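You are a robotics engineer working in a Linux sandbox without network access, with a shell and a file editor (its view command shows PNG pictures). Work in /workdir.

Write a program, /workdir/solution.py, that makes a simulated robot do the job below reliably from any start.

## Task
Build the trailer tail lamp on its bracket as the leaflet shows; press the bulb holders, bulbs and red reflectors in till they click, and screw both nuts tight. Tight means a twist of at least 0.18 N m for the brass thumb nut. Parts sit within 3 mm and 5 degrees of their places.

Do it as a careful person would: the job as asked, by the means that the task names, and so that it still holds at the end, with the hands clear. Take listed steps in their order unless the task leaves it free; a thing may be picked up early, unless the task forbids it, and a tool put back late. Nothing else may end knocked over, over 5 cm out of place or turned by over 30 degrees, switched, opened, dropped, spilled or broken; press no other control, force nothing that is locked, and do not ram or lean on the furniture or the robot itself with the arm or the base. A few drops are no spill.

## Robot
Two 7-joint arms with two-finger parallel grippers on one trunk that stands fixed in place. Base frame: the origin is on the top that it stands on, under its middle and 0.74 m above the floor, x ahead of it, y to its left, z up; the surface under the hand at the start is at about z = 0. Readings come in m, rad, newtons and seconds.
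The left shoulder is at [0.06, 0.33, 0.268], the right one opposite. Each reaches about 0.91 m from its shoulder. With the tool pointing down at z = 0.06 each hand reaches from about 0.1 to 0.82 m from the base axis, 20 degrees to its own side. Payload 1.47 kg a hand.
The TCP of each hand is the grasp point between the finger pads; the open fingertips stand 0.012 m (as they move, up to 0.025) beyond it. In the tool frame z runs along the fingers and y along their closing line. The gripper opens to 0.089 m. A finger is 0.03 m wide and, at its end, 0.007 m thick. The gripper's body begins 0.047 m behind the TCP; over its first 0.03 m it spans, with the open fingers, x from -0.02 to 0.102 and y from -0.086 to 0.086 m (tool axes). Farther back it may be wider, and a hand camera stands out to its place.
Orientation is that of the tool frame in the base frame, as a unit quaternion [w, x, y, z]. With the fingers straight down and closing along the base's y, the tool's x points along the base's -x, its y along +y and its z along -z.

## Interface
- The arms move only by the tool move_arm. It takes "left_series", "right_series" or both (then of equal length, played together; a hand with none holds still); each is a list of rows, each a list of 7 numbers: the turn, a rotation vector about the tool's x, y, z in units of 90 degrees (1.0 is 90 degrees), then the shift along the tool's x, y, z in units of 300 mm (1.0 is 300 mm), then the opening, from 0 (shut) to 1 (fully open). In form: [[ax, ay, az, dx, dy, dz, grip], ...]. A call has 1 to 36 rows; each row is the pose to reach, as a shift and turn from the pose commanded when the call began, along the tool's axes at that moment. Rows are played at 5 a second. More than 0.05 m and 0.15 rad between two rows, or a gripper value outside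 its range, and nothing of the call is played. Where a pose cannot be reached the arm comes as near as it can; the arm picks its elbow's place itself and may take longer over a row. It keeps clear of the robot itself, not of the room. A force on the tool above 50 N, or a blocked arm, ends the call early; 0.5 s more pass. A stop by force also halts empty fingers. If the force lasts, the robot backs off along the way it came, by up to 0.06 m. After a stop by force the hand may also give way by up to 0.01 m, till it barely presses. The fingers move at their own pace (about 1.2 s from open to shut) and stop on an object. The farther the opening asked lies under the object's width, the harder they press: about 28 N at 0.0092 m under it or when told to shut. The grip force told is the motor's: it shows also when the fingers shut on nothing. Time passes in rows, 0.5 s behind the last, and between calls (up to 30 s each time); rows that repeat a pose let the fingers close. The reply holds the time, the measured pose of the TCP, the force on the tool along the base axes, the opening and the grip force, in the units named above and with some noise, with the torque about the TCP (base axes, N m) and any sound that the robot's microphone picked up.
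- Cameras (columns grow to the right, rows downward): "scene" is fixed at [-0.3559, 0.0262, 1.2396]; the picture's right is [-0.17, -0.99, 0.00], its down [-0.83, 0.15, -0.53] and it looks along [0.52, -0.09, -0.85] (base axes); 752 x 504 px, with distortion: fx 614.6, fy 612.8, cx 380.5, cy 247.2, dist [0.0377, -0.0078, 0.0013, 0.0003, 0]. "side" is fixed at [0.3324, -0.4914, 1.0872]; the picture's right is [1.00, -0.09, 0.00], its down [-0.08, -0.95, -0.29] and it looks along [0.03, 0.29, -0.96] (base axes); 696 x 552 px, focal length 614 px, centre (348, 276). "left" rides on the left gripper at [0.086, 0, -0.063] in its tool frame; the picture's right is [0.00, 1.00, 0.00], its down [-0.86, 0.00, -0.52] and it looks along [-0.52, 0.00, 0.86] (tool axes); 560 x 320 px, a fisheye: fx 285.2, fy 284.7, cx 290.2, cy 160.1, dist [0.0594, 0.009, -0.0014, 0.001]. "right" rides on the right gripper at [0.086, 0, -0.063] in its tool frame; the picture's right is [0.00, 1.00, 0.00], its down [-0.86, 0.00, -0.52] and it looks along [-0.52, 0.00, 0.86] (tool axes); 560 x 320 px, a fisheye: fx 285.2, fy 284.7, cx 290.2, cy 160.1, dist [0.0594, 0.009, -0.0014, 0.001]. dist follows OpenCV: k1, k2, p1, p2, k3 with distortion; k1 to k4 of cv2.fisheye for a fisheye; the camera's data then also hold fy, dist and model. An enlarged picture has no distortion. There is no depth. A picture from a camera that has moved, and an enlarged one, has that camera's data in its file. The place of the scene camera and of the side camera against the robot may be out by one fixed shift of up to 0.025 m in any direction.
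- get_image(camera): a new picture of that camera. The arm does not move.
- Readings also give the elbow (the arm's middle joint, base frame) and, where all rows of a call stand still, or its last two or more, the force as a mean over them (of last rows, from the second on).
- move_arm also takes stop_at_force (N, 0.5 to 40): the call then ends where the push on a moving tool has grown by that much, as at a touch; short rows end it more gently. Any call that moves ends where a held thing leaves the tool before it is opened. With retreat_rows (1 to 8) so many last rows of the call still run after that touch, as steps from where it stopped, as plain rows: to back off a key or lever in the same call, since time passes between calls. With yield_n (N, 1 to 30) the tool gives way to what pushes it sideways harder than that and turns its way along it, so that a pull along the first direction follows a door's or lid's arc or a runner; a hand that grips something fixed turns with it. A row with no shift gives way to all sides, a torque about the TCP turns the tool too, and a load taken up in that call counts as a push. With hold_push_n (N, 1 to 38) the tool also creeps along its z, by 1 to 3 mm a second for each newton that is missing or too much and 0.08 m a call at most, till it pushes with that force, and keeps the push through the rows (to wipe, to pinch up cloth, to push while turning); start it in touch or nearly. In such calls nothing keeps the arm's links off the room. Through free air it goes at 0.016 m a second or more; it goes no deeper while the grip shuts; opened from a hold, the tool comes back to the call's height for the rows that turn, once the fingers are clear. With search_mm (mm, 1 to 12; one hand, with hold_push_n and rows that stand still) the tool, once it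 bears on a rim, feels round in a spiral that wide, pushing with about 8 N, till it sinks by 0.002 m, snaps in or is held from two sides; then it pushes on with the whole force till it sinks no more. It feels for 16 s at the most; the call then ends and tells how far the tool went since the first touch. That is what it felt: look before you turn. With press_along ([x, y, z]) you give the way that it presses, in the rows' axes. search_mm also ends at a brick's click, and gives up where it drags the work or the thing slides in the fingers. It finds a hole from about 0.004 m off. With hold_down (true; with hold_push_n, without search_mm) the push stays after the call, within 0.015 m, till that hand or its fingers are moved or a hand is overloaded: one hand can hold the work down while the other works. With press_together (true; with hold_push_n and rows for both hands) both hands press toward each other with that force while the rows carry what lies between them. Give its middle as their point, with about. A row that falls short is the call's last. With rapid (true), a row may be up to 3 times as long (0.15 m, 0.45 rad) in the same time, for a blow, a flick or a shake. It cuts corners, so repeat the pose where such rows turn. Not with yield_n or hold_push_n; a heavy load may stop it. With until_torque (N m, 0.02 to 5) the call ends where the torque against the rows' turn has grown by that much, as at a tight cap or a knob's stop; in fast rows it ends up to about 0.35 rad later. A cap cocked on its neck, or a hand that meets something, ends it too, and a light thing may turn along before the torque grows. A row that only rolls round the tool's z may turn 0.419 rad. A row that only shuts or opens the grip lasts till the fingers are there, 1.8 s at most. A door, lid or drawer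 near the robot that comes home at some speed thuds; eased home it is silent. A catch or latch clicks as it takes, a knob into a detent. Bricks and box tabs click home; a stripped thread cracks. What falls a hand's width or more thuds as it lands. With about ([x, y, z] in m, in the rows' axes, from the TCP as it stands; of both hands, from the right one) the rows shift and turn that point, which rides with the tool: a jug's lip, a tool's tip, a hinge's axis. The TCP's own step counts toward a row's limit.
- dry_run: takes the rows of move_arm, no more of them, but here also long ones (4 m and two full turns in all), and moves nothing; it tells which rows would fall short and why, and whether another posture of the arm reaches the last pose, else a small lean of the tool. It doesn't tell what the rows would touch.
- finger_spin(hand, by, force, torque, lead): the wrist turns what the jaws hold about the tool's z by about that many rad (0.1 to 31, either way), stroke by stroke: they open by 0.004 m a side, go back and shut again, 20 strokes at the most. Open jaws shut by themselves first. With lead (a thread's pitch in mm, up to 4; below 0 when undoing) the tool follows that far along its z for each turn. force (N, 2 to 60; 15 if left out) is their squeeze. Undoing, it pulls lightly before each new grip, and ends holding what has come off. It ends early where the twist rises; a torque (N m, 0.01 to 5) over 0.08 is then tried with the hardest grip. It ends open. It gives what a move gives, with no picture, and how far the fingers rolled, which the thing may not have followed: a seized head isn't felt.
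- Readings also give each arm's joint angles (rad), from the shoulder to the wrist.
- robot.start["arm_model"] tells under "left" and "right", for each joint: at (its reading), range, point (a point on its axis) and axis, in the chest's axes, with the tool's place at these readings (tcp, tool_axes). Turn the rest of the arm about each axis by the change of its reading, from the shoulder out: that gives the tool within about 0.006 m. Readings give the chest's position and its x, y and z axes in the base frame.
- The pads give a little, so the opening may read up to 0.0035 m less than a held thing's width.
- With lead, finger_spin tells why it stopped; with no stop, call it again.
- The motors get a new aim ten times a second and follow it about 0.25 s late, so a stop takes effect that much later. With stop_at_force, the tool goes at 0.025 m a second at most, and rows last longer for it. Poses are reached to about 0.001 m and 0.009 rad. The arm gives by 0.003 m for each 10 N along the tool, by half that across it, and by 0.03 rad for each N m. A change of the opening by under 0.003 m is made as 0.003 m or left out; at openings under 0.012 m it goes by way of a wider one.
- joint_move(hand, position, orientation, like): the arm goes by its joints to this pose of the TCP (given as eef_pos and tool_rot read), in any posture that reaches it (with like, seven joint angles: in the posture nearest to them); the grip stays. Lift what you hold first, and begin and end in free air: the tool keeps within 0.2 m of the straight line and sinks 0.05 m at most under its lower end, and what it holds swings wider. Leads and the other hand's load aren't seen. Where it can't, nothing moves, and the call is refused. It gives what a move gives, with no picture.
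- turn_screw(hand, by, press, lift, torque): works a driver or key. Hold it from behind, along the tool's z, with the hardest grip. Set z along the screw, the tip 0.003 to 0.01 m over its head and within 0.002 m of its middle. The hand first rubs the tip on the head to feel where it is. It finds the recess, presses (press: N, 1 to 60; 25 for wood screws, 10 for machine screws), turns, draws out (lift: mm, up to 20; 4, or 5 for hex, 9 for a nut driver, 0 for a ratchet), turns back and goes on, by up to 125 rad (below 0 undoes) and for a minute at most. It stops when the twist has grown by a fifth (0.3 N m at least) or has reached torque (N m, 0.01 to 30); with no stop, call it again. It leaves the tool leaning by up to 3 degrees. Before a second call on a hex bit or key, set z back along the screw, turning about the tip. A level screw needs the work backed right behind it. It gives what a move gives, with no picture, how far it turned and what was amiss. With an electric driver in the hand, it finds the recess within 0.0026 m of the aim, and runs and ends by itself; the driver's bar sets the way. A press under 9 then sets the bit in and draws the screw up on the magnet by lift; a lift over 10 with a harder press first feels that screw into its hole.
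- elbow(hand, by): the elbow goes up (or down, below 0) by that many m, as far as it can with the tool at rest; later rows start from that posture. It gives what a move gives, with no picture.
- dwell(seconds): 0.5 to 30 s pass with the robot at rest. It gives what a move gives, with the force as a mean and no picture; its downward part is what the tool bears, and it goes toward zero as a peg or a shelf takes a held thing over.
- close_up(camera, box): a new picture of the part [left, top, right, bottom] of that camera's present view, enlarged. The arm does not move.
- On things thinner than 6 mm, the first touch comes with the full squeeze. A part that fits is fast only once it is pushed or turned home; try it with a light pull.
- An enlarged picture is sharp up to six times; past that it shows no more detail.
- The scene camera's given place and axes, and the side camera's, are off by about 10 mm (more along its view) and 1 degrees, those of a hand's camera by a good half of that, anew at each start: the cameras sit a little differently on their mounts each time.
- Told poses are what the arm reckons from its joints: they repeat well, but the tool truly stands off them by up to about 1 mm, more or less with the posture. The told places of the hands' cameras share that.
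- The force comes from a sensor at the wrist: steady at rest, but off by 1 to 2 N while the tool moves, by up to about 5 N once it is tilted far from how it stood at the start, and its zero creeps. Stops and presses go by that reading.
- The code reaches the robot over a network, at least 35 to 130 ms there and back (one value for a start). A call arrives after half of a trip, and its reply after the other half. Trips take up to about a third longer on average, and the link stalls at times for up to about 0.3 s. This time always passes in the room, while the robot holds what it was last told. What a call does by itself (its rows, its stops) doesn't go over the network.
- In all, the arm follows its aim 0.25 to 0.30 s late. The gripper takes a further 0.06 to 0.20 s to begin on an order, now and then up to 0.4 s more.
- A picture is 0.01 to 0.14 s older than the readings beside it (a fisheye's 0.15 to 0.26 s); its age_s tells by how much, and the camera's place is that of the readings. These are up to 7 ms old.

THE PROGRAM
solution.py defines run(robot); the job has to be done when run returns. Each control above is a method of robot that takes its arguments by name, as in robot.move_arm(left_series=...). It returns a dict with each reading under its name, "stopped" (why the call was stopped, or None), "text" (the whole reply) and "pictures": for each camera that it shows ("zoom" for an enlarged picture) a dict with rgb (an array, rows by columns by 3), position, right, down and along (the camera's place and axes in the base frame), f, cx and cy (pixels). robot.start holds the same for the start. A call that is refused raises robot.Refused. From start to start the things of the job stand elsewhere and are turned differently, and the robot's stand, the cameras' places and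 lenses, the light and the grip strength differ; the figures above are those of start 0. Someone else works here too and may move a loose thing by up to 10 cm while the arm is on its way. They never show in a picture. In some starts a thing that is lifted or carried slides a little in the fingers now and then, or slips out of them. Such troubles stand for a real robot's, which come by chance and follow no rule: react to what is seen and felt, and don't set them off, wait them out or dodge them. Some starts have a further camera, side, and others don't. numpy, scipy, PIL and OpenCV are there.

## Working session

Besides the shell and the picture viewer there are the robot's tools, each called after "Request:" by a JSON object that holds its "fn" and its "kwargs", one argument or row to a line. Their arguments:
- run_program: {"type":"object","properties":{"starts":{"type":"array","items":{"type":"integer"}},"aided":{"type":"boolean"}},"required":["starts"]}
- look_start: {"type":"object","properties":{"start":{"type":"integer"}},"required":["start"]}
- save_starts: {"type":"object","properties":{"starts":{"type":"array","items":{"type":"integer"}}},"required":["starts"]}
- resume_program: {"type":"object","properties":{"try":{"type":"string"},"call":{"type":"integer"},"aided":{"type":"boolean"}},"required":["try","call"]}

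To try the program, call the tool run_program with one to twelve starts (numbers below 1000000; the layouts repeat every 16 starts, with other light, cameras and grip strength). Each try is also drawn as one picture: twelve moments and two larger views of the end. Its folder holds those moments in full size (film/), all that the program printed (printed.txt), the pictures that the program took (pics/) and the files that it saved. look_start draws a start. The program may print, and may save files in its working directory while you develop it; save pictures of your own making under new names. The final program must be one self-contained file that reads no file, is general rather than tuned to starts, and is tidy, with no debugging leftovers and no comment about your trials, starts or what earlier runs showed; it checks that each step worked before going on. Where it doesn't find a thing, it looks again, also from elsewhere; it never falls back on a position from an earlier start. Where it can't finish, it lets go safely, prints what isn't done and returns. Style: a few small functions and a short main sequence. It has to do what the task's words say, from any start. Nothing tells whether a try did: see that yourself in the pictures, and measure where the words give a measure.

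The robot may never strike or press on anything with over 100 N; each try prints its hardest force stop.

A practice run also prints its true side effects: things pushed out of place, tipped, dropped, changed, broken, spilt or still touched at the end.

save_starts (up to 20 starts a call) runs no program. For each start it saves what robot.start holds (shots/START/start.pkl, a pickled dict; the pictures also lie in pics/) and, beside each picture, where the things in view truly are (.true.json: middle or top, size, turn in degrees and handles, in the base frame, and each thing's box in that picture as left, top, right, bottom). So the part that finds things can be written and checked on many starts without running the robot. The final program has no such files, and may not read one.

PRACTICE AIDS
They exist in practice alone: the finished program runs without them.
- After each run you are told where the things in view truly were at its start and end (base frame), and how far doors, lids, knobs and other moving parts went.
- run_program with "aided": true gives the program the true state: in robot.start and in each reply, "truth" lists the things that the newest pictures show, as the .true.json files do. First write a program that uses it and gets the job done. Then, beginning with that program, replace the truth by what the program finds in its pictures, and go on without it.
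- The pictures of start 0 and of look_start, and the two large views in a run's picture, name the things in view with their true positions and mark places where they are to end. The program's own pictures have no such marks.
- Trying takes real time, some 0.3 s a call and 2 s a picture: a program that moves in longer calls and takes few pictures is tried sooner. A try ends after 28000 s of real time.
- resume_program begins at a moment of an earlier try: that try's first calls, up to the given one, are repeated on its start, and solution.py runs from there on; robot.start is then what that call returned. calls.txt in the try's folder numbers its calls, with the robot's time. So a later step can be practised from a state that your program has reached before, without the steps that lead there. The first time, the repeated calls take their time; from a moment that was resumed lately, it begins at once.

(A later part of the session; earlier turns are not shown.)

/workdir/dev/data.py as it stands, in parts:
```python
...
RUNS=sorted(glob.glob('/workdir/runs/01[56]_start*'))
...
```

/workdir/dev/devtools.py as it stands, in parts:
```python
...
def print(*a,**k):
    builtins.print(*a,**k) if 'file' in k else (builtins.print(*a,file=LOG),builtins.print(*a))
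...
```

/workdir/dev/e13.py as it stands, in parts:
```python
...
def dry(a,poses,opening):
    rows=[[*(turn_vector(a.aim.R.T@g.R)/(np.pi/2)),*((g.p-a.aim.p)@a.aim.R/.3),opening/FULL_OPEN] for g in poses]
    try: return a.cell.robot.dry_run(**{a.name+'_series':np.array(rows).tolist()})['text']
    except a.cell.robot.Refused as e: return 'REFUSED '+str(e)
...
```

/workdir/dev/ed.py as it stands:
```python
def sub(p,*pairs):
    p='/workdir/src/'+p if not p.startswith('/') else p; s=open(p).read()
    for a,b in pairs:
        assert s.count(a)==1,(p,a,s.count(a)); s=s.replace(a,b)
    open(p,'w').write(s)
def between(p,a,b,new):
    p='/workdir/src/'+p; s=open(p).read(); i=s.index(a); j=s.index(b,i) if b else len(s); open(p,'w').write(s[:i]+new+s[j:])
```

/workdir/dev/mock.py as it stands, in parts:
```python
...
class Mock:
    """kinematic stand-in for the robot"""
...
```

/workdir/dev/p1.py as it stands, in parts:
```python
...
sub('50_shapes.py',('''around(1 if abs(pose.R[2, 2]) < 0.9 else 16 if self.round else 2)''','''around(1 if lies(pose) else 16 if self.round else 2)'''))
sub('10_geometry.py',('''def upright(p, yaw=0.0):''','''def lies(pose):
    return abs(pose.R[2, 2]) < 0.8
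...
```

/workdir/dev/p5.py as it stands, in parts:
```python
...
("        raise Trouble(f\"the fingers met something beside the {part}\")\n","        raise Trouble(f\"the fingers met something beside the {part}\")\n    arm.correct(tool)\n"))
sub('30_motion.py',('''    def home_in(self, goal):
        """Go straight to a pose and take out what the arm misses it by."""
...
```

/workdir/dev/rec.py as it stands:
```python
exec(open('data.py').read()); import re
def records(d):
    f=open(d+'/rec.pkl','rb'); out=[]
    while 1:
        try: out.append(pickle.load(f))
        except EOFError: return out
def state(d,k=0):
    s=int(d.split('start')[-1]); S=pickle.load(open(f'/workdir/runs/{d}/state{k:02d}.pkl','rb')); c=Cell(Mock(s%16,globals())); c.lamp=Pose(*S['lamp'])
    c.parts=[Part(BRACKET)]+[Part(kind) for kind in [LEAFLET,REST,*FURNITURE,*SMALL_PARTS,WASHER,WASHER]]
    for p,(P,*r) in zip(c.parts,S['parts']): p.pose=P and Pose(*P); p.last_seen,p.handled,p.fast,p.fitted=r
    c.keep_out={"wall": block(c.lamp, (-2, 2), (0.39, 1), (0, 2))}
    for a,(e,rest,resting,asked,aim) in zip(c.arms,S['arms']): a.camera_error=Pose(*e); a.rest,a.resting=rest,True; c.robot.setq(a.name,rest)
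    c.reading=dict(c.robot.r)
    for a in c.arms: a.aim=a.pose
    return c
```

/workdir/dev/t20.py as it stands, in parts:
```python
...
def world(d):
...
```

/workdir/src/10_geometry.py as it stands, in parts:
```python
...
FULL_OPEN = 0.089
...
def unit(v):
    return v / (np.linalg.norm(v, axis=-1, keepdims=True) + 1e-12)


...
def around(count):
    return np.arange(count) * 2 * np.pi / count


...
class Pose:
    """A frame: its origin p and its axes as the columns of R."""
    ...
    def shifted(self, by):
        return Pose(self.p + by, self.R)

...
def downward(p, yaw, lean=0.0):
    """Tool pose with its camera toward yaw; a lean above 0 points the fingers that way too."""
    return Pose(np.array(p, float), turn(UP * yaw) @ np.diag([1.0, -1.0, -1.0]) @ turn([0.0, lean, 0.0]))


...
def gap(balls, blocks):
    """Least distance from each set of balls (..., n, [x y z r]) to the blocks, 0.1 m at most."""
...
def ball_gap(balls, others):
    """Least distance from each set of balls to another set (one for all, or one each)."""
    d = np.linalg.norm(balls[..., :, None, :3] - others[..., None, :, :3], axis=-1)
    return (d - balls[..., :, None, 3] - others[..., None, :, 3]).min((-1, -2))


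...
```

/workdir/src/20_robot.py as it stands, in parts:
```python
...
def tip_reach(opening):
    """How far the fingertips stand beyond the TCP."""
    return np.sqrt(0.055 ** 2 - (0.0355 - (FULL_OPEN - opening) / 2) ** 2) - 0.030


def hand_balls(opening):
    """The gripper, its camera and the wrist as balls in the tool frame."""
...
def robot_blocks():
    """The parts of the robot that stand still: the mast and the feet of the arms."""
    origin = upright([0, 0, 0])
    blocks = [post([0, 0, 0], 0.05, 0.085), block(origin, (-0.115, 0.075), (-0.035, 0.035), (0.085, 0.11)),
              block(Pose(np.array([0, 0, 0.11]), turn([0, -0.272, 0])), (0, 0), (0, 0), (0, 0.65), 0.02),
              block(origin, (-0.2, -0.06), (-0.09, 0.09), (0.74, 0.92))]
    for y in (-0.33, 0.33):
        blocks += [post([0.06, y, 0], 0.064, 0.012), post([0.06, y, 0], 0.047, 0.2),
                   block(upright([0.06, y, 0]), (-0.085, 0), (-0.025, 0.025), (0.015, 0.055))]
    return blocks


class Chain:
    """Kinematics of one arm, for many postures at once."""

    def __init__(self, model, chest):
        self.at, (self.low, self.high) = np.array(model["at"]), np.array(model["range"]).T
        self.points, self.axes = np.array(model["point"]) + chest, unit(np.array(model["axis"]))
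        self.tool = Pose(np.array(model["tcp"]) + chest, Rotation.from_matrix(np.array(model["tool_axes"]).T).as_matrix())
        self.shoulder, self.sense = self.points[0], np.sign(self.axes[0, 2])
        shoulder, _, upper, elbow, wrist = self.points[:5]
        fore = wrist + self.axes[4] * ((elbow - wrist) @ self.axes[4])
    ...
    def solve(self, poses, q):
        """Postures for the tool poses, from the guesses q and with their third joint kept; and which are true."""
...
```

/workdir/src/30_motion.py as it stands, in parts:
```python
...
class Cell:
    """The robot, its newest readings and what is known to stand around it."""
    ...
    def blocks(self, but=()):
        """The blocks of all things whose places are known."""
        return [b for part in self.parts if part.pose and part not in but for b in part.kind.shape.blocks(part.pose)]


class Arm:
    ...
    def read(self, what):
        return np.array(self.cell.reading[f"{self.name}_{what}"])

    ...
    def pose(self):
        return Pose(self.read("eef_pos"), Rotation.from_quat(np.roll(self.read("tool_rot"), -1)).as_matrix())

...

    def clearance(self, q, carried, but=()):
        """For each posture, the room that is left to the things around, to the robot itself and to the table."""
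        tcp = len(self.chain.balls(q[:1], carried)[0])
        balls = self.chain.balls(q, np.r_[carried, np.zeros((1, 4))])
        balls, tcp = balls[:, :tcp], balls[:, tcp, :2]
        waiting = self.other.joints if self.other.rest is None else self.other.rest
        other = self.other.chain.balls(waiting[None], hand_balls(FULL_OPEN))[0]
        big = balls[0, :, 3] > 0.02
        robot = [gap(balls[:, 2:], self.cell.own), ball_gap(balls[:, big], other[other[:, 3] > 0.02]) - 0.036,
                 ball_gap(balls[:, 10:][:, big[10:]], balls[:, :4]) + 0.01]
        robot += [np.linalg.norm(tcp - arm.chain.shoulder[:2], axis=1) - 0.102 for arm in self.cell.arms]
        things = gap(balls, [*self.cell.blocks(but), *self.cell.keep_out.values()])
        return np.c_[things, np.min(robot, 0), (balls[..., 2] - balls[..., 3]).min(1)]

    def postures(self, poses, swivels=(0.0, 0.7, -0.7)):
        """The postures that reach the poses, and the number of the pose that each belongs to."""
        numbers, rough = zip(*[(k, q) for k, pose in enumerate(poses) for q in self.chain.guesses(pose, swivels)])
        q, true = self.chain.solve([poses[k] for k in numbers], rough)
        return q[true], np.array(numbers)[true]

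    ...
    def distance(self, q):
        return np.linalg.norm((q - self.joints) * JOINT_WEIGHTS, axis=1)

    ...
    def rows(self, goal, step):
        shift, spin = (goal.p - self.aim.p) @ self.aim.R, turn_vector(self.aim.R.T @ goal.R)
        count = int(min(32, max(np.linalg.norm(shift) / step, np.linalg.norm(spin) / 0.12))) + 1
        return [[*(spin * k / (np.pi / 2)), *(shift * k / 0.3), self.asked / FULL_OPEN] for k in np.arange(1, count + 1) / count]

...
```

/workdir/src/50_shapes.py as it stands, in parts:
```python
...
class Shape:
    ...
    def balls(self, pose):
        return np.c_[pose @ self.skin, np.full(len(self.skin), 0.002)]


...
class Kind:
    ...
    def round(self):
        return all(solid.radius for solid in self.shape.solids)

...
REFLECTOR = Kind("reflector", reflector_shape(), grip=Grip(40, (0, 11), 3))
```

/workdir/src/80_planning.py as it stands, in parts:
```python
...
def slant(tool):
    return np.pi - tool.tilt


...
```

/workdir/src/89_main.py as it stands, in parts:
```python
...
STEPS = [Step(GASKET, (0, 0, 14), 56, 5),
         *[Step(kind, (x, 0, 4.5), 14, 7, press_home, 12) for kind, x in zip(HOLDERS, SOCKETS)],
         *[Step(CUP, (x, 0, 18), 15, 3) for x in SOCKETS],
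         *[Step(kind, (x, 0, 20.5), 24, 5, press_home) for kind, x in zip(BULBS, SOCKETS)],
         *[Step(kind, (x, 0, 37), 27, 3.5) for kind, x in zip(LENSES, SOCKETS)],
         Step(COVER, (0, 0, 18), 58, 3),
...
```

```bash
cd /workdir/dev && export OMP_NUM_THREADS=1 OPENBLAS_NUM_THREADS=1 && cat > t36.py <<'EOF'
exec(open('rec.py').read())
f=open('../runs/022_start38/dry.pkl','rb'); D=[]
while 1:
    try: D.append(pickle.load(f))
    except EOFError: break
own=robot_blocks()[4:7]; out=[]; import collections; why=collections.Counter()
for d in D:
    m=re.search(r'\(row (\d+): ([^;]*);',d['text']); why[m and m[2]]+=1
    if not m or int(m[1])<3: continue
    k=int(m[1])-1; P=Pose((d['line'][k][0]+d['line'][k-1][0])/2,d['line'][k][1]); hb=hand_balls(d['opening']); B=P@hb[:,:3]
    G=own[1].distance(B)-hb[:,3]; i=G.argmin(); pl=(own[0].distance(B)-hb[:,3]).min(); loc=unit((own[1].pose.p-P.p)*[1,1,0])@P.R
    out.append(f"{d['arm'][0]} {m[2][-10:]} b{i+11} d{G[i]*1000:3.0f} z{B[i,2]*1000:3.0f} plate{pl*1000:.0f} w{d['opening']*1000:.0f}/{d['asked']*1000:.0f} r{np.hypot(P.p[0]-.06,P.p[1]+.33)*1000:.0f} tz{P.p[2]*1000:.0f} s{slant(P):.1f} {loc.round(1)}"+(f" j4 {d['q'][3]:.1f}" if d['arm']=='right' else ''))
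print(len(D),why); L=sorted(o for o in out if o[0]=='l'); print('\n'.join(L[::2]))
EOF
timeout 100 python3 t36.py
```

```text
490 Counter({"the arm would meet the robot's body": 342, 'the arm would meet the other arm': 128, 'the arm is stretched': 12, 'joint 4 at its end (1 is at the shoulder)': 5, 'joint 4, 7 at its end (1 is at the shoulder)': 3})
l  other arm b11 d  6 z131 plate35 w49/89 r124 tz50 s0.1 [ 0.8 -0.6  0.1]
l  other arm b11 d  9 z111 plate48 w49/49 r139 tz35 s0.0 [ 0.9 -0.5  0. ]
l  other arm b11 d 15 z107 plate27 w49/49 r124 tz25 s0.1 [ 0.7 -0.7  0.1]
l  other arm b11 d 22 z121 plate70 w16/16 r151 tz50 s0.0 [ 0.8 -0.6 -0. ]
l  other arm b11 d 36 z186 plate97 w16/16 r146 tz110 s0.0 [ 0.7 -0.7  0. ]
l  other arm b11 d 47 z129 plate71 w16/89 r154 tz50 s0.0 [ 0.7 -0.7  0. ]
l  other arm b13 d 18 z132 plate5 w49/89 r96 tz25 s0.3 [-0.9  0.4  0.3]
l  other arm b13 d 20 z143 plate8 w49/49 r94 tz35 s0.4 [-0.9 -0.3  0.3]
l  other arm b13 d 28 z174 plate65 w49/89 r136 tz80 s0.1 [-0.8  0.6 -0.1]
l  other arm b13 d 29 z142 plate16 w49/89 r109 tz35 s0.3 [-0.8  0.5  0.2]
l  other arm b13 d 34 z130 plate46 w49/49 r129 tz25 s0.2 [-1.   0.1  0.2]
l  other arm b13 d 36 z188 plate55 w49/49 r111 tz80 s0.3 [-0.9  0.3  0.3]
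l  other arm b13 d 38 z141 plate37 w49/49 r126 tz35 s0.2 [-0.9 -0.3  0.2]
l  other arm b13 d 42 z140 plate45 w49/49 r134 tz35 s0.2 [-0.9  0.3  0.2]
l  other arm b13 d 44 z140 plate57 w49/49 r139 tz35 s0.2 [-1.  -0.1  0.2]
l  other arm b13 d 67 z215 plate109 w49/89 r159 tz110 s0.2 [-1.  -0.1  0.2]
l  other arm b13 d 71 z218 plate98 w49/49 r141 tz110 s0.4 [-0.9 -0.2  0.4]
l  other arm b18 d 25 z189 plate57 w49/49 r129 tz80 s0.1 [-0.7  0.7 -0.1]
l  other arm b39 d 22 z103 plate50 w49/49 r144 tz50 s0.1 [-0.2 -1.  -0. ]
l  other arm b39 d 24 z103 plate52 w49/49 r146 tz50 s0.1 [ 0.1 -1.  -0. ]
l  other arm b39 d 26 z121 plate57 w16/16 r119 tz80 s0.1 [ 0.6 -0.8  0. ]
l  other arm b39 d 27 z133 plate64 w49/49 r141 tz80 s0.0 [-0.4 -0.9  0. ]
l  other arm b39 d 29 z133 plate62 w49/49 r139 tz80 s0.0 [ 0.5 -0.9  0. ]
l  other arm b39 d 32 z 78 plate28 w49/49 r129 tz25 s0.1 [ 0.6 -0.8  0.1]
l  other arm b39 d 34 z 88 plate33 w49/89 r131 tz35 s0.1 [ 0.6 -0.8  0.1]
l  other arm b39 d 37 z146 plate79 w16/16 r111 tz110 s0.5 [-0.5 -0.8  0.3]
l  other arm b39 d 42 z 88 plate51 w49/89 r151 tz35 s0.1 [-0.4 -0.9  0. ]
l  other arm b39 d 45 z 77 plate62 w16/16 r149 tz35 s0.0 [ 0.4 -0.9 -0. ]
l  other arm b39 d 49 z 78 plate45 w49/49 r146 tz25 s0.1 [ 0.6 -0.8  0.1]
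l  other arm b39 d 50 z 87 plate53 w49/49 r154 tz35 s0.1 [-0.5 -0.9  0.1]
l  other arm b39 d 53 z103 plate56 w49/49 r151 tz50 s0.1 [ 0.6 -0.8  0.1]
l  other arm b39 d 56 z 77 plate69 w16/16 r156 tz35 s0.0 [ 0.5 -0.9  0. ]
l  other arm b40 d 46 z 97 plate87 w49/49 r124 tz110 s0.4 [-0.8  0.4  0.4]
l  other arm b44 d 32 z108 plate78 w16/16 r109 tz110 s1.0 [0.4 0.6 0.7]
l  other arm b44 d 34 z109 plate79 w16/89 r111 tz110 s1.0 [0.4 0.5 0.7]
l  other arm b44 d 46 z 74 plate59 w16/16 r121 tz80 s0.8 [0.5 0.7 0.5]
l  other arm b44 d 55 z108 plate88 w16/89 r131 tz110 s1.0 [0.4 0.7 0.6]
l  other arm b56 d 19 z133 plate64 w49/49 r141 tz80 s0.1 [ 0.2  1.  -0. ]
l  other arm b56 d 21 z103 plate50 w49/89 r144 tz50 s0.1 [-0.1  1.  -0. ]
l  other arm b56 d 22 z163 plate83 w49/49 r131 tz110 s0.1 [-0.5  0.8 -0.1]
l  other arm b56 d 24 z103 plate42 w49/49 r136 tz50 s0.0 [-0.4  0.9  0. ]
l  other arm b56 d 31 z 78 plate41 w49/49 r144 tz25 s0.0 [-0.4  0.9  0. ]
l  other arm b56 d 32 z 88 plate54 w49/49 r154 tz35 s0.1 [0. 1. 0.]
l  other arm b56 d 34 z 78 plate51 w49/89 r154 tz25 s0.0 [-0.2  1.   0. ]
l bot's body b23 d 16 z 13 plate-1 w49/49 r94 tz25 s0.4 [-0.8 -0.5  0.4]
l bot's body b23 d 20 z 15 plate3 w16/16 r94 tz25 s0.6 [-0.8 -0.2  0.6]
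l bot's body b23 d 23 z102 plate74 w16/16 r99 tz110 s0.7 [-0.6 -0.7  0.5]
l bot's body b23 d 25 z 16 plate8 w16/89 r99 tz25 s0.7 [-0.5 -0.7  0.4]
l bot's body b23 d 27 z 24 plate14 w49/49 r114 tz25 s1.0 [-0.3 -0.8  0.5]
l bot's body b23 d 28 z 25 plate14 w49/49 r114 tz25 s1.0 [-0.3 -0.9  0.4]
l bot's body b23 d 29 z 22 plate15 w16/16 r104 tz35 s0.5 [-0.7 -0.5  0.4]
l bot's body b23 d 31 z 26 plate19 w16/16 r106 tz35 s0.7 [-0.6 -0.7  0.5]
l bot's body b23 d 35 z 38 plate30 w16/16 r109 tz50 s0.6 [-0.6 -0.7  0.4]
l bot's body b23 d 35 z 66 plate54 w16/16 r109 tz80 s0.5 [-0.8 -0.3  0.4]
l bot's body b23 d 35 z 71 plate51 w16/16 r109 tz80 s0.7 [-0.5 -0.8  0.4]
l bot's body b23 d 35 z 80 plate53 w49/89 r121 tz80 s1.1 [-0.3 -0.8  0.6]
l bot's body b23 d 36 z 69 plate56 w16/16 r111 tz80 s0.6 [-0.8 -0.4  0.6]
l bot's body b28 d 28 z108 plate75 w16/89 r101 tz110 s0.6 [-0.5 -0.8  0.3]
l bot's body b28 d 34 z 55 plate29 w49/49 r121 tz50 s1.1 [-0.2 -0.9  0.3]
l bot's body b28 d 35 z 85 plate53 w49/49 r121 tz80 s1.2 [-0.1 -1.   0.2]
l bot's body b39 d 21 z163 plate88 w49/49 r139 tz110 s0.1 [ 0.2 -1.   0. ]
l bot's body b39 d 29 z 86 plate29 w16/16 r106 tz50 s0.5 [-0.5 -0.8  0.3]
l bot's body b39 d 30 z 53 plate32 w49/49 r134 tz25 s1.0 [-0.  -1.   0.1]
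l bot's body b39 d 30 z 78 plate49 w49/49 r151 tz25 s0.1 [-0.1 -1.   0. ]
l bot's body b40 d 14 z 20 plate2 w16/89 r91 tz25 s0.9 [-0.6  0.5  0.6]
l bot's body b40 d 20 z 11 plate3 w49/49 r94 tz25 s0.4 [-0.9  0.3  0.3]
l bot's body b40 d 20 z107 plate74 w16/89 r94 tz110 s1.0 [-0.3  0.8  0.5]
l bot's body b40 d 24 z 22 plate11 w49/89 r94 tz35 s0.4 [-0.9  0.2  0.4]
l bot's body b40 d 24 z 99 plate76 w49/49 r109 tz110 s0.5 [-0.6  0.8  0.3]
l bot's body b40 d 26 z 15 plate9 w49/89 r111 tz25 s0.6 [-0.5  0.8  0.4]
l bot's body b40 d 29 z 37 plate26 w49/49 r111 tz50 s0.4 [-0.7  0.6  0.3]
l bot's body b40 d 30 z 26 plate18 w16/16 r104 tz35 s0.7 [-0.8  0.1  0.6]
l bot's body b40 d 30 z 37 plate26 w49/49 r106 tz50 s0.4 [-0.8  0.4  0.4]
l bot's body b40 d 34 z 37 plate29 w16/16 r109 tz50 s0.5 [-0.8  0.5  0.4]
l bot's body b40 d 35 z 41 plate32 w16/89 r109 tz50 s0.7 [-0.8  0.1  0.6]
l bot's body b44 d 12 z 20 plate0 w16/16 r89 tz25 s0.9 [0.5 0.5 0.7]
l bot's body b44 d 21 z 22 plate7 w16/16 r96 tz25 s1.0 [0.4 0.7 0.6]
l bot's body b44 d 25 z 24 plate12 w16/16 r101 tz25 s1.0 [0.4 0.6 0.7]
l bot's body b44 d 26 z 78 plate49 w16/16 r104 tz80 s1.0 [0.4 0.6 0.7]
l bot's body b44 d 29 z 53 plate26 w16/16 r106 tz50 s1.2 [0.3 0.5 0.8]
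l bot's body b44 d 29 z 82 plate51 w16/16 r106 tz80 s1.2 [0.4 0.3 0.9]
l bot's body b44 d 31 z 48 plate30 w16/16 r109 tz50 s1.0 [0.5 0.4 0.8]
l bot's body b44 d 31 z 52 plate26 w16/16 r106 tz50 s1.2 [0.3 0.7 0.6]
l bot's body b44 d 31 z 84 plate52 w16/89 r109 tz80 s1.2 [0.3 0.5 0.8]
l bot's body b44 d 32 z 49 plate29 w16/16 r109 tz50 s1.0 [0.4 0.6 0.7]
l bot's body b44 d 32 z 52 plate28 w16/16 r109 tz50 s1.2 [0.3 0.6 0.8]
l bot's body b44 d 34 z 48 plate32 w16/16 r111 tz50 s1.0 [0.5 0.5 0.7]
l bot's body b44 d 39 z 77 plate54 w16/16 r114 tz80 s0.9 [0.4 0.8 0.5]
l bot's body b45 d 18 z111 plate73 w16/16 r91 tz110 s0.9 [-0.3  0.9  0.4]
l bot's body b45 d 23 z 50 plate20 w16/16 r96 tz50 s0.8 [-0.4  0.8  0.4]
l bot's body b45 d 25 z 36 plate15 w16/16 r99 tz35 s0.9 [-0.4  0.8  0.4]
l bot's body b45 d 32 z 33 plate20 w49/49 r119 tz35 s0.5 [-0.4  0.9  0.2]
l bot's body b47 d 29 z 30 plate15 w16/16 r101 tz25 s1.1 [0.2 0.9 0.4]
l bot's body b56 d 22 z157 plate79 w49/49 r124 tz110 s0.5 [-0.2  1.   0.1]
l bot's body b56 d 24 z163 plate87 w49/49 r136 tz110 s0.1 [-0.3  0.9  0. ]
l bot's body b56 d 28 z 80 plate33 w16/16 r111 tz50 s0.8 [-0.3  0.9  0.3]
l bot's body b56 d 31 z 71 plate28 w16/89 r106 tz50 s1.0 [0.2 0.9 0.3]
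```

```bash
cd /workdir/dev && export OMP_NUM_THREADS=1 OPENBLAS_NUM_THREADS=1 && cat > t37.py <<'EOF'
exec(open('rec.py').read())
from scipy.optimize import least_squares
f=open('../runs/022_start38/dry.pkl','rb'); D=[]
while 1:
    try: D.append(pickle.load(f))
    except EOFError: break
c=Cell(Mock(6,globals())); S=[]
for d in D:
    m=re.search(r'\(row (\d+): ([^;]*);',d['text'])
    if not m or int(m[1])<3 or 'meet' not in m[2]: continue
    k=int(m[1])-1; P=Pose((d['line'][k][0]+d['line'][k-1][0])/2,d['line'][k][1]); a=c.arms[d['arm']=='right']
    q,ok=a.chain.solve([P],[d['q']]); hb=hand_balls(d['opening'])
    S.append(dict(arm=d['arm'],body='body' in m[2],P=P,w=d['opening'],asked=d['asked'],B=np.c_[P@hb[:,:3]-[.06,-.33,0],hb[:,3]],q=q[0],ok=ok[0]))
pickle.dump([{**s,'P':(s['P'].p,s['P'].R)} for s in S],open('dry_samples.pkl','wb'))
if __name__=='__main__':
  L=[s for s in S if s['arm']=='left' and s['body']]; B=np.array([s['B'] for s in L])
  def dist(x,B): return np.stack([np.linalg.norm(B[...,:3]-[x[4],0,x[2*i]],axis=-1)-B[...,3]-x[2*i+1] for i in range(2)],-1)
  r=least_squares(lambda x:dist(x,B).min((1,2)),[.06,.08,.15,.07,0],loss='soft_l1',f_scale=.002); print(r.x,np.percentile(r.fun*1000,[0,5,25,50,75,95,100]).round(1))
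  G=dist(r.x,B); import collections; by=collections.defaultdict(list)
  for s,g in zip(L,G): i,j=np.unravel_index(g.argmin(),g.shape); by[i+11,j].append(round(g.min()*1000))
  for k in sorted(by): print(k,sorted(by[k]))
  print('right arm'); by=collections.defaultdict(list)
  for s in S:
    if s['arm']=='right':
        g=dist(r.x,s['B']); i,j=np.unravel_index(g.argmin(),g.shape); by[int(i+11),int(j),'flip' if abs(s['q'][4])>1.7 else 'norm'].append((round(g.min()*1000),float(s['q'][3].round(2))))
  for k in sorted(by): print(k,sorted(by[k]))
EOF
timeout 300 python3 t37.py
```

```text
[0.0602 0.069  0.1404 0.0571 0.0148] [-6.1 -2.8 -0.9  0.   1.2  3.  51.5]
(np.int64(23), np.int64(0)) [-2, -1, -1, -1, 0, 0, 0, 0, 0, 0, 0, 1, 2, 2, 3, 3, 3]
(np.int64(28), np.int64(0)) [-2, -2, -1, -1, 0, 0, 1, 1, 1, 2, 2, 2, 2]
(np.int64(30), np.int64(0)) [1]
(np.int64(31), np.int64(0)) [2]
(np.int64(38), np.int64(0)) [-3]
(np.int64(39), np.int64(0)) [-3, -3, -2, -2, 1]
(np.int64(39), np.int64(1)) [-1, 0]
(np.int64(40), np.int64(0)) [-1, -1, -1, 0, 0, 1, 1, 1, 3, 3]
(np.int64(43), np.int64(0)) [4]
(np.int64(44), np.int64(0)) [-3, -3, -2, -1, -1, -1, -1, -1, -1, -1, -1, 0, 0, 0, 0, 0, 0, 0, 1, 1, 1, 1, 3, 4, 4, 11, 51]
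(np.int64(45), np.int64(0)) [-3, -2, -1, -1, -1, -1, 0, 0, 0, 0, 1, 2, 3]
(np.int64(47), np.int64(0)) [-1, -1, 0]
(np.int64(48), np.int64(0)) [-1, 0]
(np.int64(55), np.int64(0)) [0]
(np.int64(56), np.int64(0)) [-6, -5, -5, -3, -1, 0, 1]
(np.int64(56), np.int64(1)) [-1, 0, 3]
right arm
(11, 1, 'flip') [(-6, 2.98), (-2, 2.89), (1, 2.98), (4, 3.01), (5, 2.74), (5, 2.78), (6, 2.92), (17, 2.71)]
(11, 1, 'norm') [(-11, 2.93), (-10, 3.0), (-9, 2.95), (-9, 2.99), (-9, 3.01), (-6, 3.1), (-5, 3.1), (-4, 3.02), (0, 2.97), (0, 2.99), (0, 2.99), (1, 3.06), (1, 3.1), (3, 3.08), (3, 3.1), (3, 3.1), (5, 3.1), (11, 3.1), (14, 3.1), (21, 2.94), (23, 3.04), (26, 3.06), (26, 3.1)]
(13, 1, 'flip') [(-11, 3.04), (-8, 3.1), (-7, 3.0), (-5, 3.03), (-5, 3.04), (-4, 2.88), (-4, 2.93), (-4, 2.93), (-4, 2.99), (-3, 2.9), (-3, 3.02), (-3, 3.02), (-3, 3.06), (-2, 3.07), (-1, 2.88), (-1, 3.1), (0, 2.91), (0, 3.1), (2, 2.96), (5, 3.08), (6, 2.93), (6, 2.93), (6, 3.06), (6, 3.08), (7, 3.02), (7, 3.1), (7, 3.1), (8, 2.92), (9, 3.05), (10, 3.03), (13, 2.99), (19, 2.99), (20, 2.77), (22, 2.92), (23, 2.95), (28, 2.76), (32, 2.78), (37, 2.77), (39, 2.75)]
(14, 1, 'flip') [(9, 2.96), (13, 2.95), (13, 3.1), (16, 2.99)]
(16, 1, 'flip') [(6, 2.96), (10, 3.08), (12, 3.06), (13, 3.05)]
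(17, 1, 'flip') [(0, 3.07), (3, 3.03)]
(23, 0, 'norm') [(0, 2.94), (1, 2.58)]
(25, 0, 'norm') [(5, 2.7)]
(27, 0, 'norm') [(4, 2.75), (5, 3.1)]
(28, 0, 'norm') [(-2, 2.9), (1, 2.81)]
(29, 0, 'norm') [(0, 2.9)]
(30, 0, 'norm') [(1, 2.98), (3, 3.03)]
(38, 0, 'flip') [(2, 2.91)]
(39, 0, 'flip') [(-3, 2.91), (-3, 2.93), (-2, 2.9), (-1, 2.84), (-1, 2.87), (0, 2.85), (1, 2.93), (2, 2.87), (8, 2.94), (32, 2.76)]
(39, 0, 'norm') [(-6, 3.1), (-5, 2.82), (-5, 2.99), (-5, 3.1), (-4, 2.86), (-4, 2.86), (-4, 2.94), (-4, 2.98), (-4, 3.1), (-2, 3.06), (-1, 3.1), (0, 3.1), (0, 3.1), (1, 3.1)]
(39, 1, 'flip') [(-1, 2.92), (1, 2.88), (3, 2.9), (3, 2.91), (3, 2.92), (4, 2.9), (4, 2.93), (4, 2.95), (5, 2.92), (5, 2.93), (6, 2.93), (7, 2.92), (10, 3.05)]
(39, 1, 'norm') [(-4, 2.9), (-4, 2.97), (-2, 3.1), (-1, 3.06), (-1, 3.1), (0, 2.93), (2, 3.1), (3, 3.1), (4, 2.99), (5, 3.1), (6, 3.1), (8, 3.1)]
(40, 0, 'flip') [(7, 2.93), (15, 2.87)]
(40, 0, 'norm') [(-2, 3.02), (-1, 2.63), (-1, 3.0), (0, 2.65), (0, 2.93), (0, 2.95), (0, 2.97), (1, 2.59), (1, 2.66), (1, 2.71), (2, 2.5), (2, 2.6), (2, 2.96), (3, 2.55), (3, 2.68), (3, 2.82), (3, 3.0), (4, 2.6), (4, 2.6), (4, 2.78), (5, 2.69), (6, 2.93)]
(44, 0, 'norm') [(-2, 2.97), (-2, 3.06), (0, 2.89), (1, 2.86), (1, 2.88), (1, 2.89), (1, 3.1), (2, 2.9), (3, 2.97), (4, 2.67), (4, 2.75), (5, 2.93), (5, 2.95), (5, 2.99), (16, 2.99), (23, 3.1)]
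(45, 0, 'norm') [(-2, 3.01), (-1, 3.1), (-1, 3.1), (0, 3.1), (1, 3.1), (1, 3.1)]
(47, 0, 'norm') [(-4, 2.99), (-1, 3.0), (0, 2.64), (1, 2.73), (1, 3.02)]
(55, 0, 'norm') [(-2, 3.1)]
(56, 0, 'flip') [(-6, 2.89), (-5, 2.94), (-2, 2.93), (-1, 2.93), (0, 3.01), (4, 2.97)]
(56, 0, 'norm') [(-6, 2.76), (-6, 2.77), (-5, 2.76), (-5, 2.89), (-4, 2.78), (-4, 2.81), (0, 2.75)]
(56, 1, 'flip') [(3, 2.9), (3, 2.92), (4, 2.94), (5, 3.05), (6, 2.93), (10, 2.92)]
(56, 1, 'norm') [(-5, 2.95), (17, 3.1)]
```

```bash
cd /workdir/dev && export OMP_NUM_THREADS=1 OPENBLAS_NUM_THREADS=1 && cat > t38.py <<'EOF'
exec(open('rec.py').read())
from scipy.optimize import least_squares
S=pickle.load(open('dry_samples.pkl','rb')); L=[s for s in S if s['body'] and (s['arm']=='left' or s['q'][3]<3.0 and abs(s['q'][4])<1.7)]; B=np.array([s['B'] for s in L])
def dist(x,B): return np.stack([np.linalg.norm(B[...,:3]-[x[4+i],x[6],x[2*i]],axis=-1)-B[...,3]-x[2*i+1] for i in range(2)],-1)
r=least_squares(lambda x:dist(x,B).min((1,2)),[.06,.08,.15,.07,0,0,0],loss='soft_l1',f_scale=.002); print(len(L),r.x,np.percentile(r.fun*1000,[0,5,25,50,75,95,100]).round(1))
chest=np.array([0,0,.2678]); rows=[]
for n,m,q,w,b in pickle.load(open('bound.pkl','rb')):
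    if not b or q[3]>3.0: continue
    A=Chain(m[n],chest).balls(q[None],hand_balls(w))[0][11:]
    for y in(-.33,.33):
        R=A-[.06,y,0,0]; g=dist(r.x,R); i,j=np.unravel_index(g.argmin(),g.shape)
        if g.min()<.06: rows.append((round(np.degrees(np.arctan2(R[i,1],R[i,0]))),'L' if y>0 else 'R',int(i+11),int(j),round(g.min()*1000)))
print(' '.join(f'{a}{s}:b{i}/{j}={g}' for a,s,i,j,g in sorted(rows)))
EOF
timeout 300 python3 t38.py
```

```text
177 [ 0.0611  0.0695  0.1691  0.0693  0.0147 -0.0004 -0.0007] [-10.8  -4.9  -1.3   0.1   1.3   4.1  51.7]
-121L:b27/0=23 -110R:b11/1=-2 -97L:b16/1=9 -94R:b56/1=-1 -93L:b17/1=4 -91R:b27/0=0 -83L:b42/0=6 -81R:b39/1=2 -75L:b13/1=-1 -75L:b14/1=2 -72L:b11/1=4 -45R:b23/0=2 -42R:b39/1=4 -40L:b17/1=11 -39R:b11/1=5 -37L:b39/0=6 -29L:b40/0=3 -28L:b13/1=0 -24R:b23/0=4 -13L:b40/0=4 -11L:b11/0=6 -1L:b11/1=1 3R:b39/1=16 14L:b23/0=7 15R:b23/0=4 17L:b56/1=8 18R:b23/0=4 20R:b56/0=10 27R:b11/1=-4 30R:b11/1=-7 35R:b11/1=2 42R:b30/0=3 44L:b56/0=18 44R:b39/1=1 45L:b55/0=1 47R:b39/1=4 49L:b40/0=3 59R:b13/1=16 60L:b39/0=19 60R:b11/1=7 61L:b39/1=6 67R:b39/0=18 69R:b56/1=-3 80L:b40/0=2 85L:b11/1=-7 89L:b56/1=14 92L:b56/1=8 93L:b11/1=-4 120R:b28/0=30 134L:b11/1=5
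```

```bash
cd /workdir/dev && export OMP_NUM_THREADS=1 OPENBLAS_NUM_THREADS=1 && cp -r ../src /tmp/src_020 && python3 - <<'EOF'
from ed import *
sub('10_geometry.py',('''class Chain:
    """Kinematics''','''FOOT_GUARDS = np.array([[x, y, z, 0.07] for y in (-0.33, 0.33) for x, z in ((0.075, 0.061), (0.06, 0.169), (0.03, 0.05))])


class Chain:
    """Kinematics'''),
('''(0, 0), (0, 0), (0, 0.65), 0.02),''','''(0, 0), (0, 0), (0, 0.65), 0.035),'''))
between('30_motion.py','    def clearance(','    def postures(','''    def clearance(self, q, carried, but=()):
        """For each posture, the room that is left to the things around, to the robot itself and to the table."""
        balls = self.chain.balls(q, carried)
        waiting = self.other.joints if self.other.rest is None else self.other.rest
        other = self.other.chain.balls(waiting[None], hand_balls(FULL_OPEN))[0]
        big, own = balls[0, :, 3] > 0.02, balls[0, :, 3] > 0.003
        robot = [gap(balls[:, 2:], self.cell.own), ball_gap(balls[:, 5:][:, own[5:]], FOOT_GUARDS) + 0.002,
                 ball_gap(balls[:, big], other[other[:, 3] > 0.02]) - 0.036, ball_gap(balls[:, 10:][:, big[10:]], balls[:, :4]) - 0.005]
        things = gap(balls, [*self.cell.blocks(but), *self.cell.keep_out.values()])
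        return np.c_[things, np.min(robot, 0), (balls[..., 2] - balls[..., 3]).min(1)]

''')
EOF
cat > t35.py <<'EOF'
exec(open('t20.py').read().split('def job')[0])
d=[r for r in RUNS if r.endswith('38')][0]; c=world(d)
for st in STEPS[:-2]:
    p=[p for p in c.parts if p.kind is st.kind and not p.fitted][0]; p.pose,p.fitted=st.seat(c.lamp),True
seat=STEPS[-1].seat(c.lamp)
others=[p for p in c.parts if p.kind is REFLECTOR]
hb=hand_balls(.049); out=[]
for lean in np.arange(-1.1,1.11,.1):
  for off in ([0,-.006,-.012,.006,.012] if abs(lean)<.25 else [-.013*np.sign(lean),-.007*np.sign(lean)] if abs(lean)<.45 else [-.013*np.sign(lean)]):
    tools=[]
    for yaw in around(48):
        t=downward([0,0,0],yaw,lean)
        low=min((t@[x,0,tip_reach(.04)])[2] for x in(-.015,.015)); ref=t@[off,0,tip_reach(.04)]
        tools.append(t.shifted(seat.p+[-ref[0],-ref[1],.002-low]))
    for a in c.arms:
        q,k=a.postures(tools)
        if not len(q): continue
        room=a.clearance(q,hb,others); B=a.chain.balls(q,hb); guard=ball_gap(B[:,5:],FOOT_GUARDS); col=gap(B[:,2:],c.own)
        big=B[0,:,3]>.02; O=a.other.chain.balls(a.other.rest[None],hand_balls(.089))[0]; oth=ball_gap(B[:,big],O[O[:,3]>.02]); slf=ball_gap(B[:,9:][:,big[9:]],B[:,:4])
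        for i in range(len(q)):
            if room[i,0]>-.001 and room[i,1]>-.004 and q[i,3]<2.92:
                t=tools[k[i]]; out.append((min(room[i,1],room[i,0]*2),f'{a.name} lean{lean:.1f} off{off*1000:.0f} yaw{np.degrees(around(48)[k[i]]):.0f} things{room[i,0]*1000:.1f} own{col[i]*1000:.0f} guard{guard[i]*1000:.0f} other{oth[i]*1000:.0f} self{slf[i]*1000:.0f} q{q[i].round(2)}',a.name,round(lean,1)))
seen={}
for s,t,n,l in sorted(out,reverse=True):
    seen[n,l]=seen.get((n,l),0)+1
    if seen[n,l]<=4: print(t)
EOF
timeout 500 python3 t35.py
```

```text
Traceback (most recent call last):
  File "<stdin>", line 2, in <module>
  File "/workdir/dev/ed.py", line 4, in sub
    assert s.count(a)==1,(p,a,s.count(a)); s=s.replace(a,b)
           ^^^^^^^^^^^^^
AssertionError: ('/workdir/src/10_geometry.py', 'class Chain:\n    """Kinematics', 0)
Traceback (most recent call last):
  File "/workdir/dev/t35.py", line 18, in <module>
    room=a.clearance(q,hb,others); B=a.chain.balls(q,hb); guard=ball_gap(B[:,5:],FOOT_GUARDS); col=gap(B[:,2:],c.own)
                                                                                 ^^^^^^^^^^^
NameError: name 'FOOT_GUARDS' is not defined
```

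```bash
cd /workdir/dev && grep -n "^class Chain" ../src/*; grep -n "def robot_blocks" ../src/*; grep -n "^# -----" ../src/*
```

```text
../src/20_robot.py:35:class Chain:
../src/20_robot.py:23:def robot_blocks():
../src/10_geometry.py:22:# ---------------------------------------------------------------- geometry
../src/20_robot.py:1:# ---------------------------------------------------------------- the robot's shape and kinematics
../src/30_motion.py:1:# ---------------------------------------------------------------- moving the arms
../src/40_looking.py:1:# ---------------------------------------------------------------- taking pictures
../src/50_shapes.py:1:# ---------------------------------------------------------------- what the things look like (sizes in mm)
../src/60_seeing.py:1:# ---------------------------------------------------------------- finding shapes in pictures
../src/70_world.py:1:# ---------------------------------------------------------------- knowing where everything is
../src/80_planning.py:1:# ---------------------------------------------------------------- choosing how to move a part
../src/85_handling.py:1:# ---------------------------------------------------------------- handling the parts
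../src/89_main.py:1:# ---------------------------------------------------------------- the job
```

```bash
cd /workdir/dev && export OMP_NUM_THREADS=1 OPENBLAS_NUM_THREADS=1 && python3 - <<'EOF'
from ed import *
sub('20_robot.py',('''class Chain:
    """Kinematics''','''FOOT_GUARDS = np.array([[x, y, z, 0.07] for y in (-0.33, 0.33) for x, z in ((0.075, 0.061), (0.06, 0.169), (0.03, 0.05))])


class Chain:
    """Kinematics'''),
('''(0, 0), (0, 0), (0, 0.65), 0.02),''','''(0, 0), (0, 0), (0, 0.65), 0.035),'''))
between('30_motion.py','    def clearance(','    def postures(','''    def clearance(self, q, carried, but=()):
        """For each posture, the room that is left to the things around, to the robot itself and to the table."""
        balls = self.chain.balls(q, carried)
        waiting = self.other.joints if self.other.rest is None else self.other.rest
        other = self.other.chain.balls(waiting[None], hand_balls(FULL_OPEN))[0]
        big, own = balls[0, :, 3] > 0.02, balls[0, :, 3] > 0.003
        robot = [gap(balls[:, 2:], self.cell.own), ball_gap(balls[:, 5:][:, own[5:]], FOOT_GUARDS) + 0.002,
                 ball_gap(balls[:, big], other[other[:, 3] > 0.02]) - 0.036, ball_gap(balls[:, 10:][:, big[10:]], balls[:, :4]) - 0.005]
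        things = gap(balls, [*self.cell.blocks(but), *self.cell.keep_out.values()])
        return np.c_[things, np.min(robot, 0), (balls[..., 2] - balls[..., 3]).min(1)]

''')
EOF
timeout 500 python3 t35.py
```

```text
left lean-0.4 off7 yaw7 things1.2 own11 guard-3 other46 self308 q[ 1.05  1.28  0.7   0.77 -0.29  1.24  1.53]
right lean-0.1 off-6 yaw352 things3.1 own10 guard-6 other446 self6 q[-1.12 -0.15  0.7   2.91 -2.98 -0.45  2.7 ]
```

```bash
cd /workdir/dev && export OMP_NUM_THREADS=1 OPENBLAS_NUM_THREADS=1 && python3 - <<'EOF'
s=open('t35.py').read()
s=s.replace("if room[i,0]>-.001 and room[i,1]>-.004 and q[i,3]<2.92:","if room[i,0]>-.003 and room[i,1]>-.014 and q[i,3]<3.0:\n                gb=int(np.argmin([ball_gap(B[i,j:j+1],FOOT_GUARDS) for j in range(5,B.shape[1])])+5); tb=int(np.argmin(gap(B[i][:,None],c.blocks(others))))").replace("things{room[i,0]*1000:.1f}","things{room[i,0]*1000:.1f}/b{tb}").replace("guard{guard[i]*1000:.0f}","guard{guard[i]*1000:.0f}/b{gb}").replace('hand_balls(.049)','hand_balls(.045)').replace('<=4: print','<=2: print').replace('room[i,0]*2','room[i,0]*1.5')
open('t35.py','w').write(s)
EOF
timeout 500 python3 t35.py | cut -c1-160
```

```text
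left lean-0.4 off7 yaw7 things1.2/b11 own11 guard-3/b28 other46 self308 q[ 1.05  1.28  0.7   0.77 -0.29  1.24  1.53]
left lean-0.4 off13 yaw0 things-1.7/b11 own9 guard-5/b28 other40 self306 q[ 1.19  1.44  0.7   0.4  -0.31  1.46  1.39]
left lean-0.6 off13 yaw7 things-1.9/b15 own12 guard-4/b28 other83 self309 q[ 1.05  1.38  0.7   0.6  -0.1   1.34  1.41]
left lean-0.6 off13 yaw7 things-1.9/b15 own12 guard-4/b28 other54 self308 q[ 1.41  1.41 -0.7   0.51  1.27  1.58  1.15]
right lean-0.6 off13 yaw352 things-1.9/b15 own17 guard1/b23 other482 self37 q[ 0.35 -0.33 -0.7   3.   -0.33  1.05  0.13]
right lean-1.1 off13 yaw270 things-0.2/b32 own12 guard-5/b45 other483 self117 q[-0.44  0.37 -0.7   2.7   0.53  1.35 -0.14]
right lean1.1 off-13 yaw90 things-0.2/b49 own12 guard-5/b30 other499 self74 q[-2.    0.36  0.7   2.73  0.11  1.19 -2.87]
right lean-1.1 off13 yaw270 things-0.2/b32 own12 guard-5/b45 other499 self109 q[-2.    0.36  0.7   2.73  0.11  1.19  0.27]
right lean-0.1 off-6 yaw352 things2.6/b44 own10 guard-6/b13 other446 self6 q[-1.12 -0.15  0.7   2.91 -2.98 -0.45  2.7 ]
right lean-0.1 off-6 yaw345 things2.6/b44 own10 guard-6/b13 other483 self5 q[ 0.44 -0.15 -0.7   2.91  2.92 -0.46 -2.93]
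right lean-1.0 off13 yaw270 things-0.2/b32 own11 guard-7/b45 other500 self88 q[-1.94  0.19  0.7   2.81  0.22  1.14  0.19]
right lean-1.0 off13 yaw270 things-0.2/b32 own11 guard-7/b45 other499 self101 q[-1.19  0.15  0.    2.8   0.34  1.18  0.08]
left lean0.6 off-13 yaw195 things-2.2/b14 own11 guard-7/b47 other43 self307 q[ 1.54  1.26 -0.7   0.85  1.28  1.45 -2.02]
left lean0.6 off-13 yaw195 things-2.2/b14 own11 guard-7/b47 other64 self305 q[ 0.94  1.25  0.7   0.92 -0.07  1.12 -1.63]
right lean1.1 off-13 yaw82 things0.7/b47 own10 guard-8/b30 other496 self71 q[-2.1   0.33  0.7   2.77  0.16  1.17 -2.88]
right lean0.2 off0 yaw202 things2.1/b34 own4 guard-9/b55 other478 self13 q[ 0.68 -0.06 -0.7   2.88  2.9  -0.5  -0.19]
right lean-0.9 off13 yaw270 things-2.2/b37 own11 guard-9/b45 other483 self69 q[-0.45  0.03 -0.7   2.88  0.37  1.13  0.09]
right lean-0.9 off13 yaw270 things-2.2/b37 own11 guard-9/b45 other485 self84 q[-1.16  0.02  0.    2.88  0.35  1.12  0.1 ]
left lean0.4 off-7 yaw202 things1.4/b34 own7 guard-9/b11 other45 self300 q[ 0.95  1.16  0.7   1.08 -0.28  0.99 -1.34]
right lean0.1 off6 yaw202 things0.2/b34 own4 guard-9/b55 other487 self-4 q[ 0.68 -0.2  -0.7   2.95  2.76 -0.47 -0.05]
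left lean0.5 off-13 yaw202 things2.6/b14 own8 guard-11/b47 other35 self300 q[ 1.3   1.04  0.    1.07  0.59  1.04 -1.76]
left lean0.5 off-13 yaw202 things2.6/b14 own8 guard-11/b47 other58 self299 q[ 0.92  1.17  0.7   1.1  -0.16  0.96 -1.43]
left lean0.4 off-7 yaw210 things-1.0/b34 own7 guard-11/b50 other43 self296 q[ 0.92  1.12  0.7   1.18 -0.29  0.89 -1.2 ]
right lean0.1 off0 yaw195 things2.6/b23 own-6 guard-11/b11 other431 self-3 q[-1.06 -0.2   0.7   2.94 -2.98 -0.44 -0.79]
right lean-0.8 off13 yaw262 things-0.6/b37 own9 guard-12/b45 other443 self40 q[-1.86 -0.18  0.7   2.99  0.52  1.11  0.06]
right lean-0.8 off13 yaw262 things-0.6/b37 own9 guard-12/b45 other448 self57 q[-1.21 -0.14  0.    3.    0.4   1.06  0.16]
right lean0.2 off6 yaw195 things-0.4/b34 own-3 guard-12/b11 other476 self22 q[ 0.61 -0.02 -0.7   2.85  2.97 -0.51 -0.19]
left lean-0.3 off7 yaw15 things3.1/b44 own7 guard-8/b31 other26 self305 q[ 1.02  1.21  0.7   0.94 -0.38  1.12  1.75]
left lean-0.3 off7 yaw7 things3.1/b44 own9 guard-5/b31 other26 self307 q[ 1.06  1.26  0.7   0.82 -0.39  1.22  1.61]
left lean0.3 off-7 yaw202 things3.1/b23 own4 guard-11/b50 other25 self302 q[ 0.99  1.17  0.7   1.04 -0.39  1.04 -1.25]
right lean0.3 off-13 yaw202 things3.1/b23 own3 guard-15/b53 other463 self24 q[ 0.68  0.06 -0.7   2.84  2.98 -0.54 -0.27]
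left lean0.3 off-7 yaw210 things2.3/b34 own5 guard-16/b55 other25 self298 q[ 0.96  1.13  0.7   1.12 -0.41  0.96 -1.1 ]
right lean0.3 off-7 yaw210 things2.3/b34 own5 guard-16/b55 other458 self25 q[ 0.76  0.06 -0.7   2.84  2.95 -0.54 -0.29]
```

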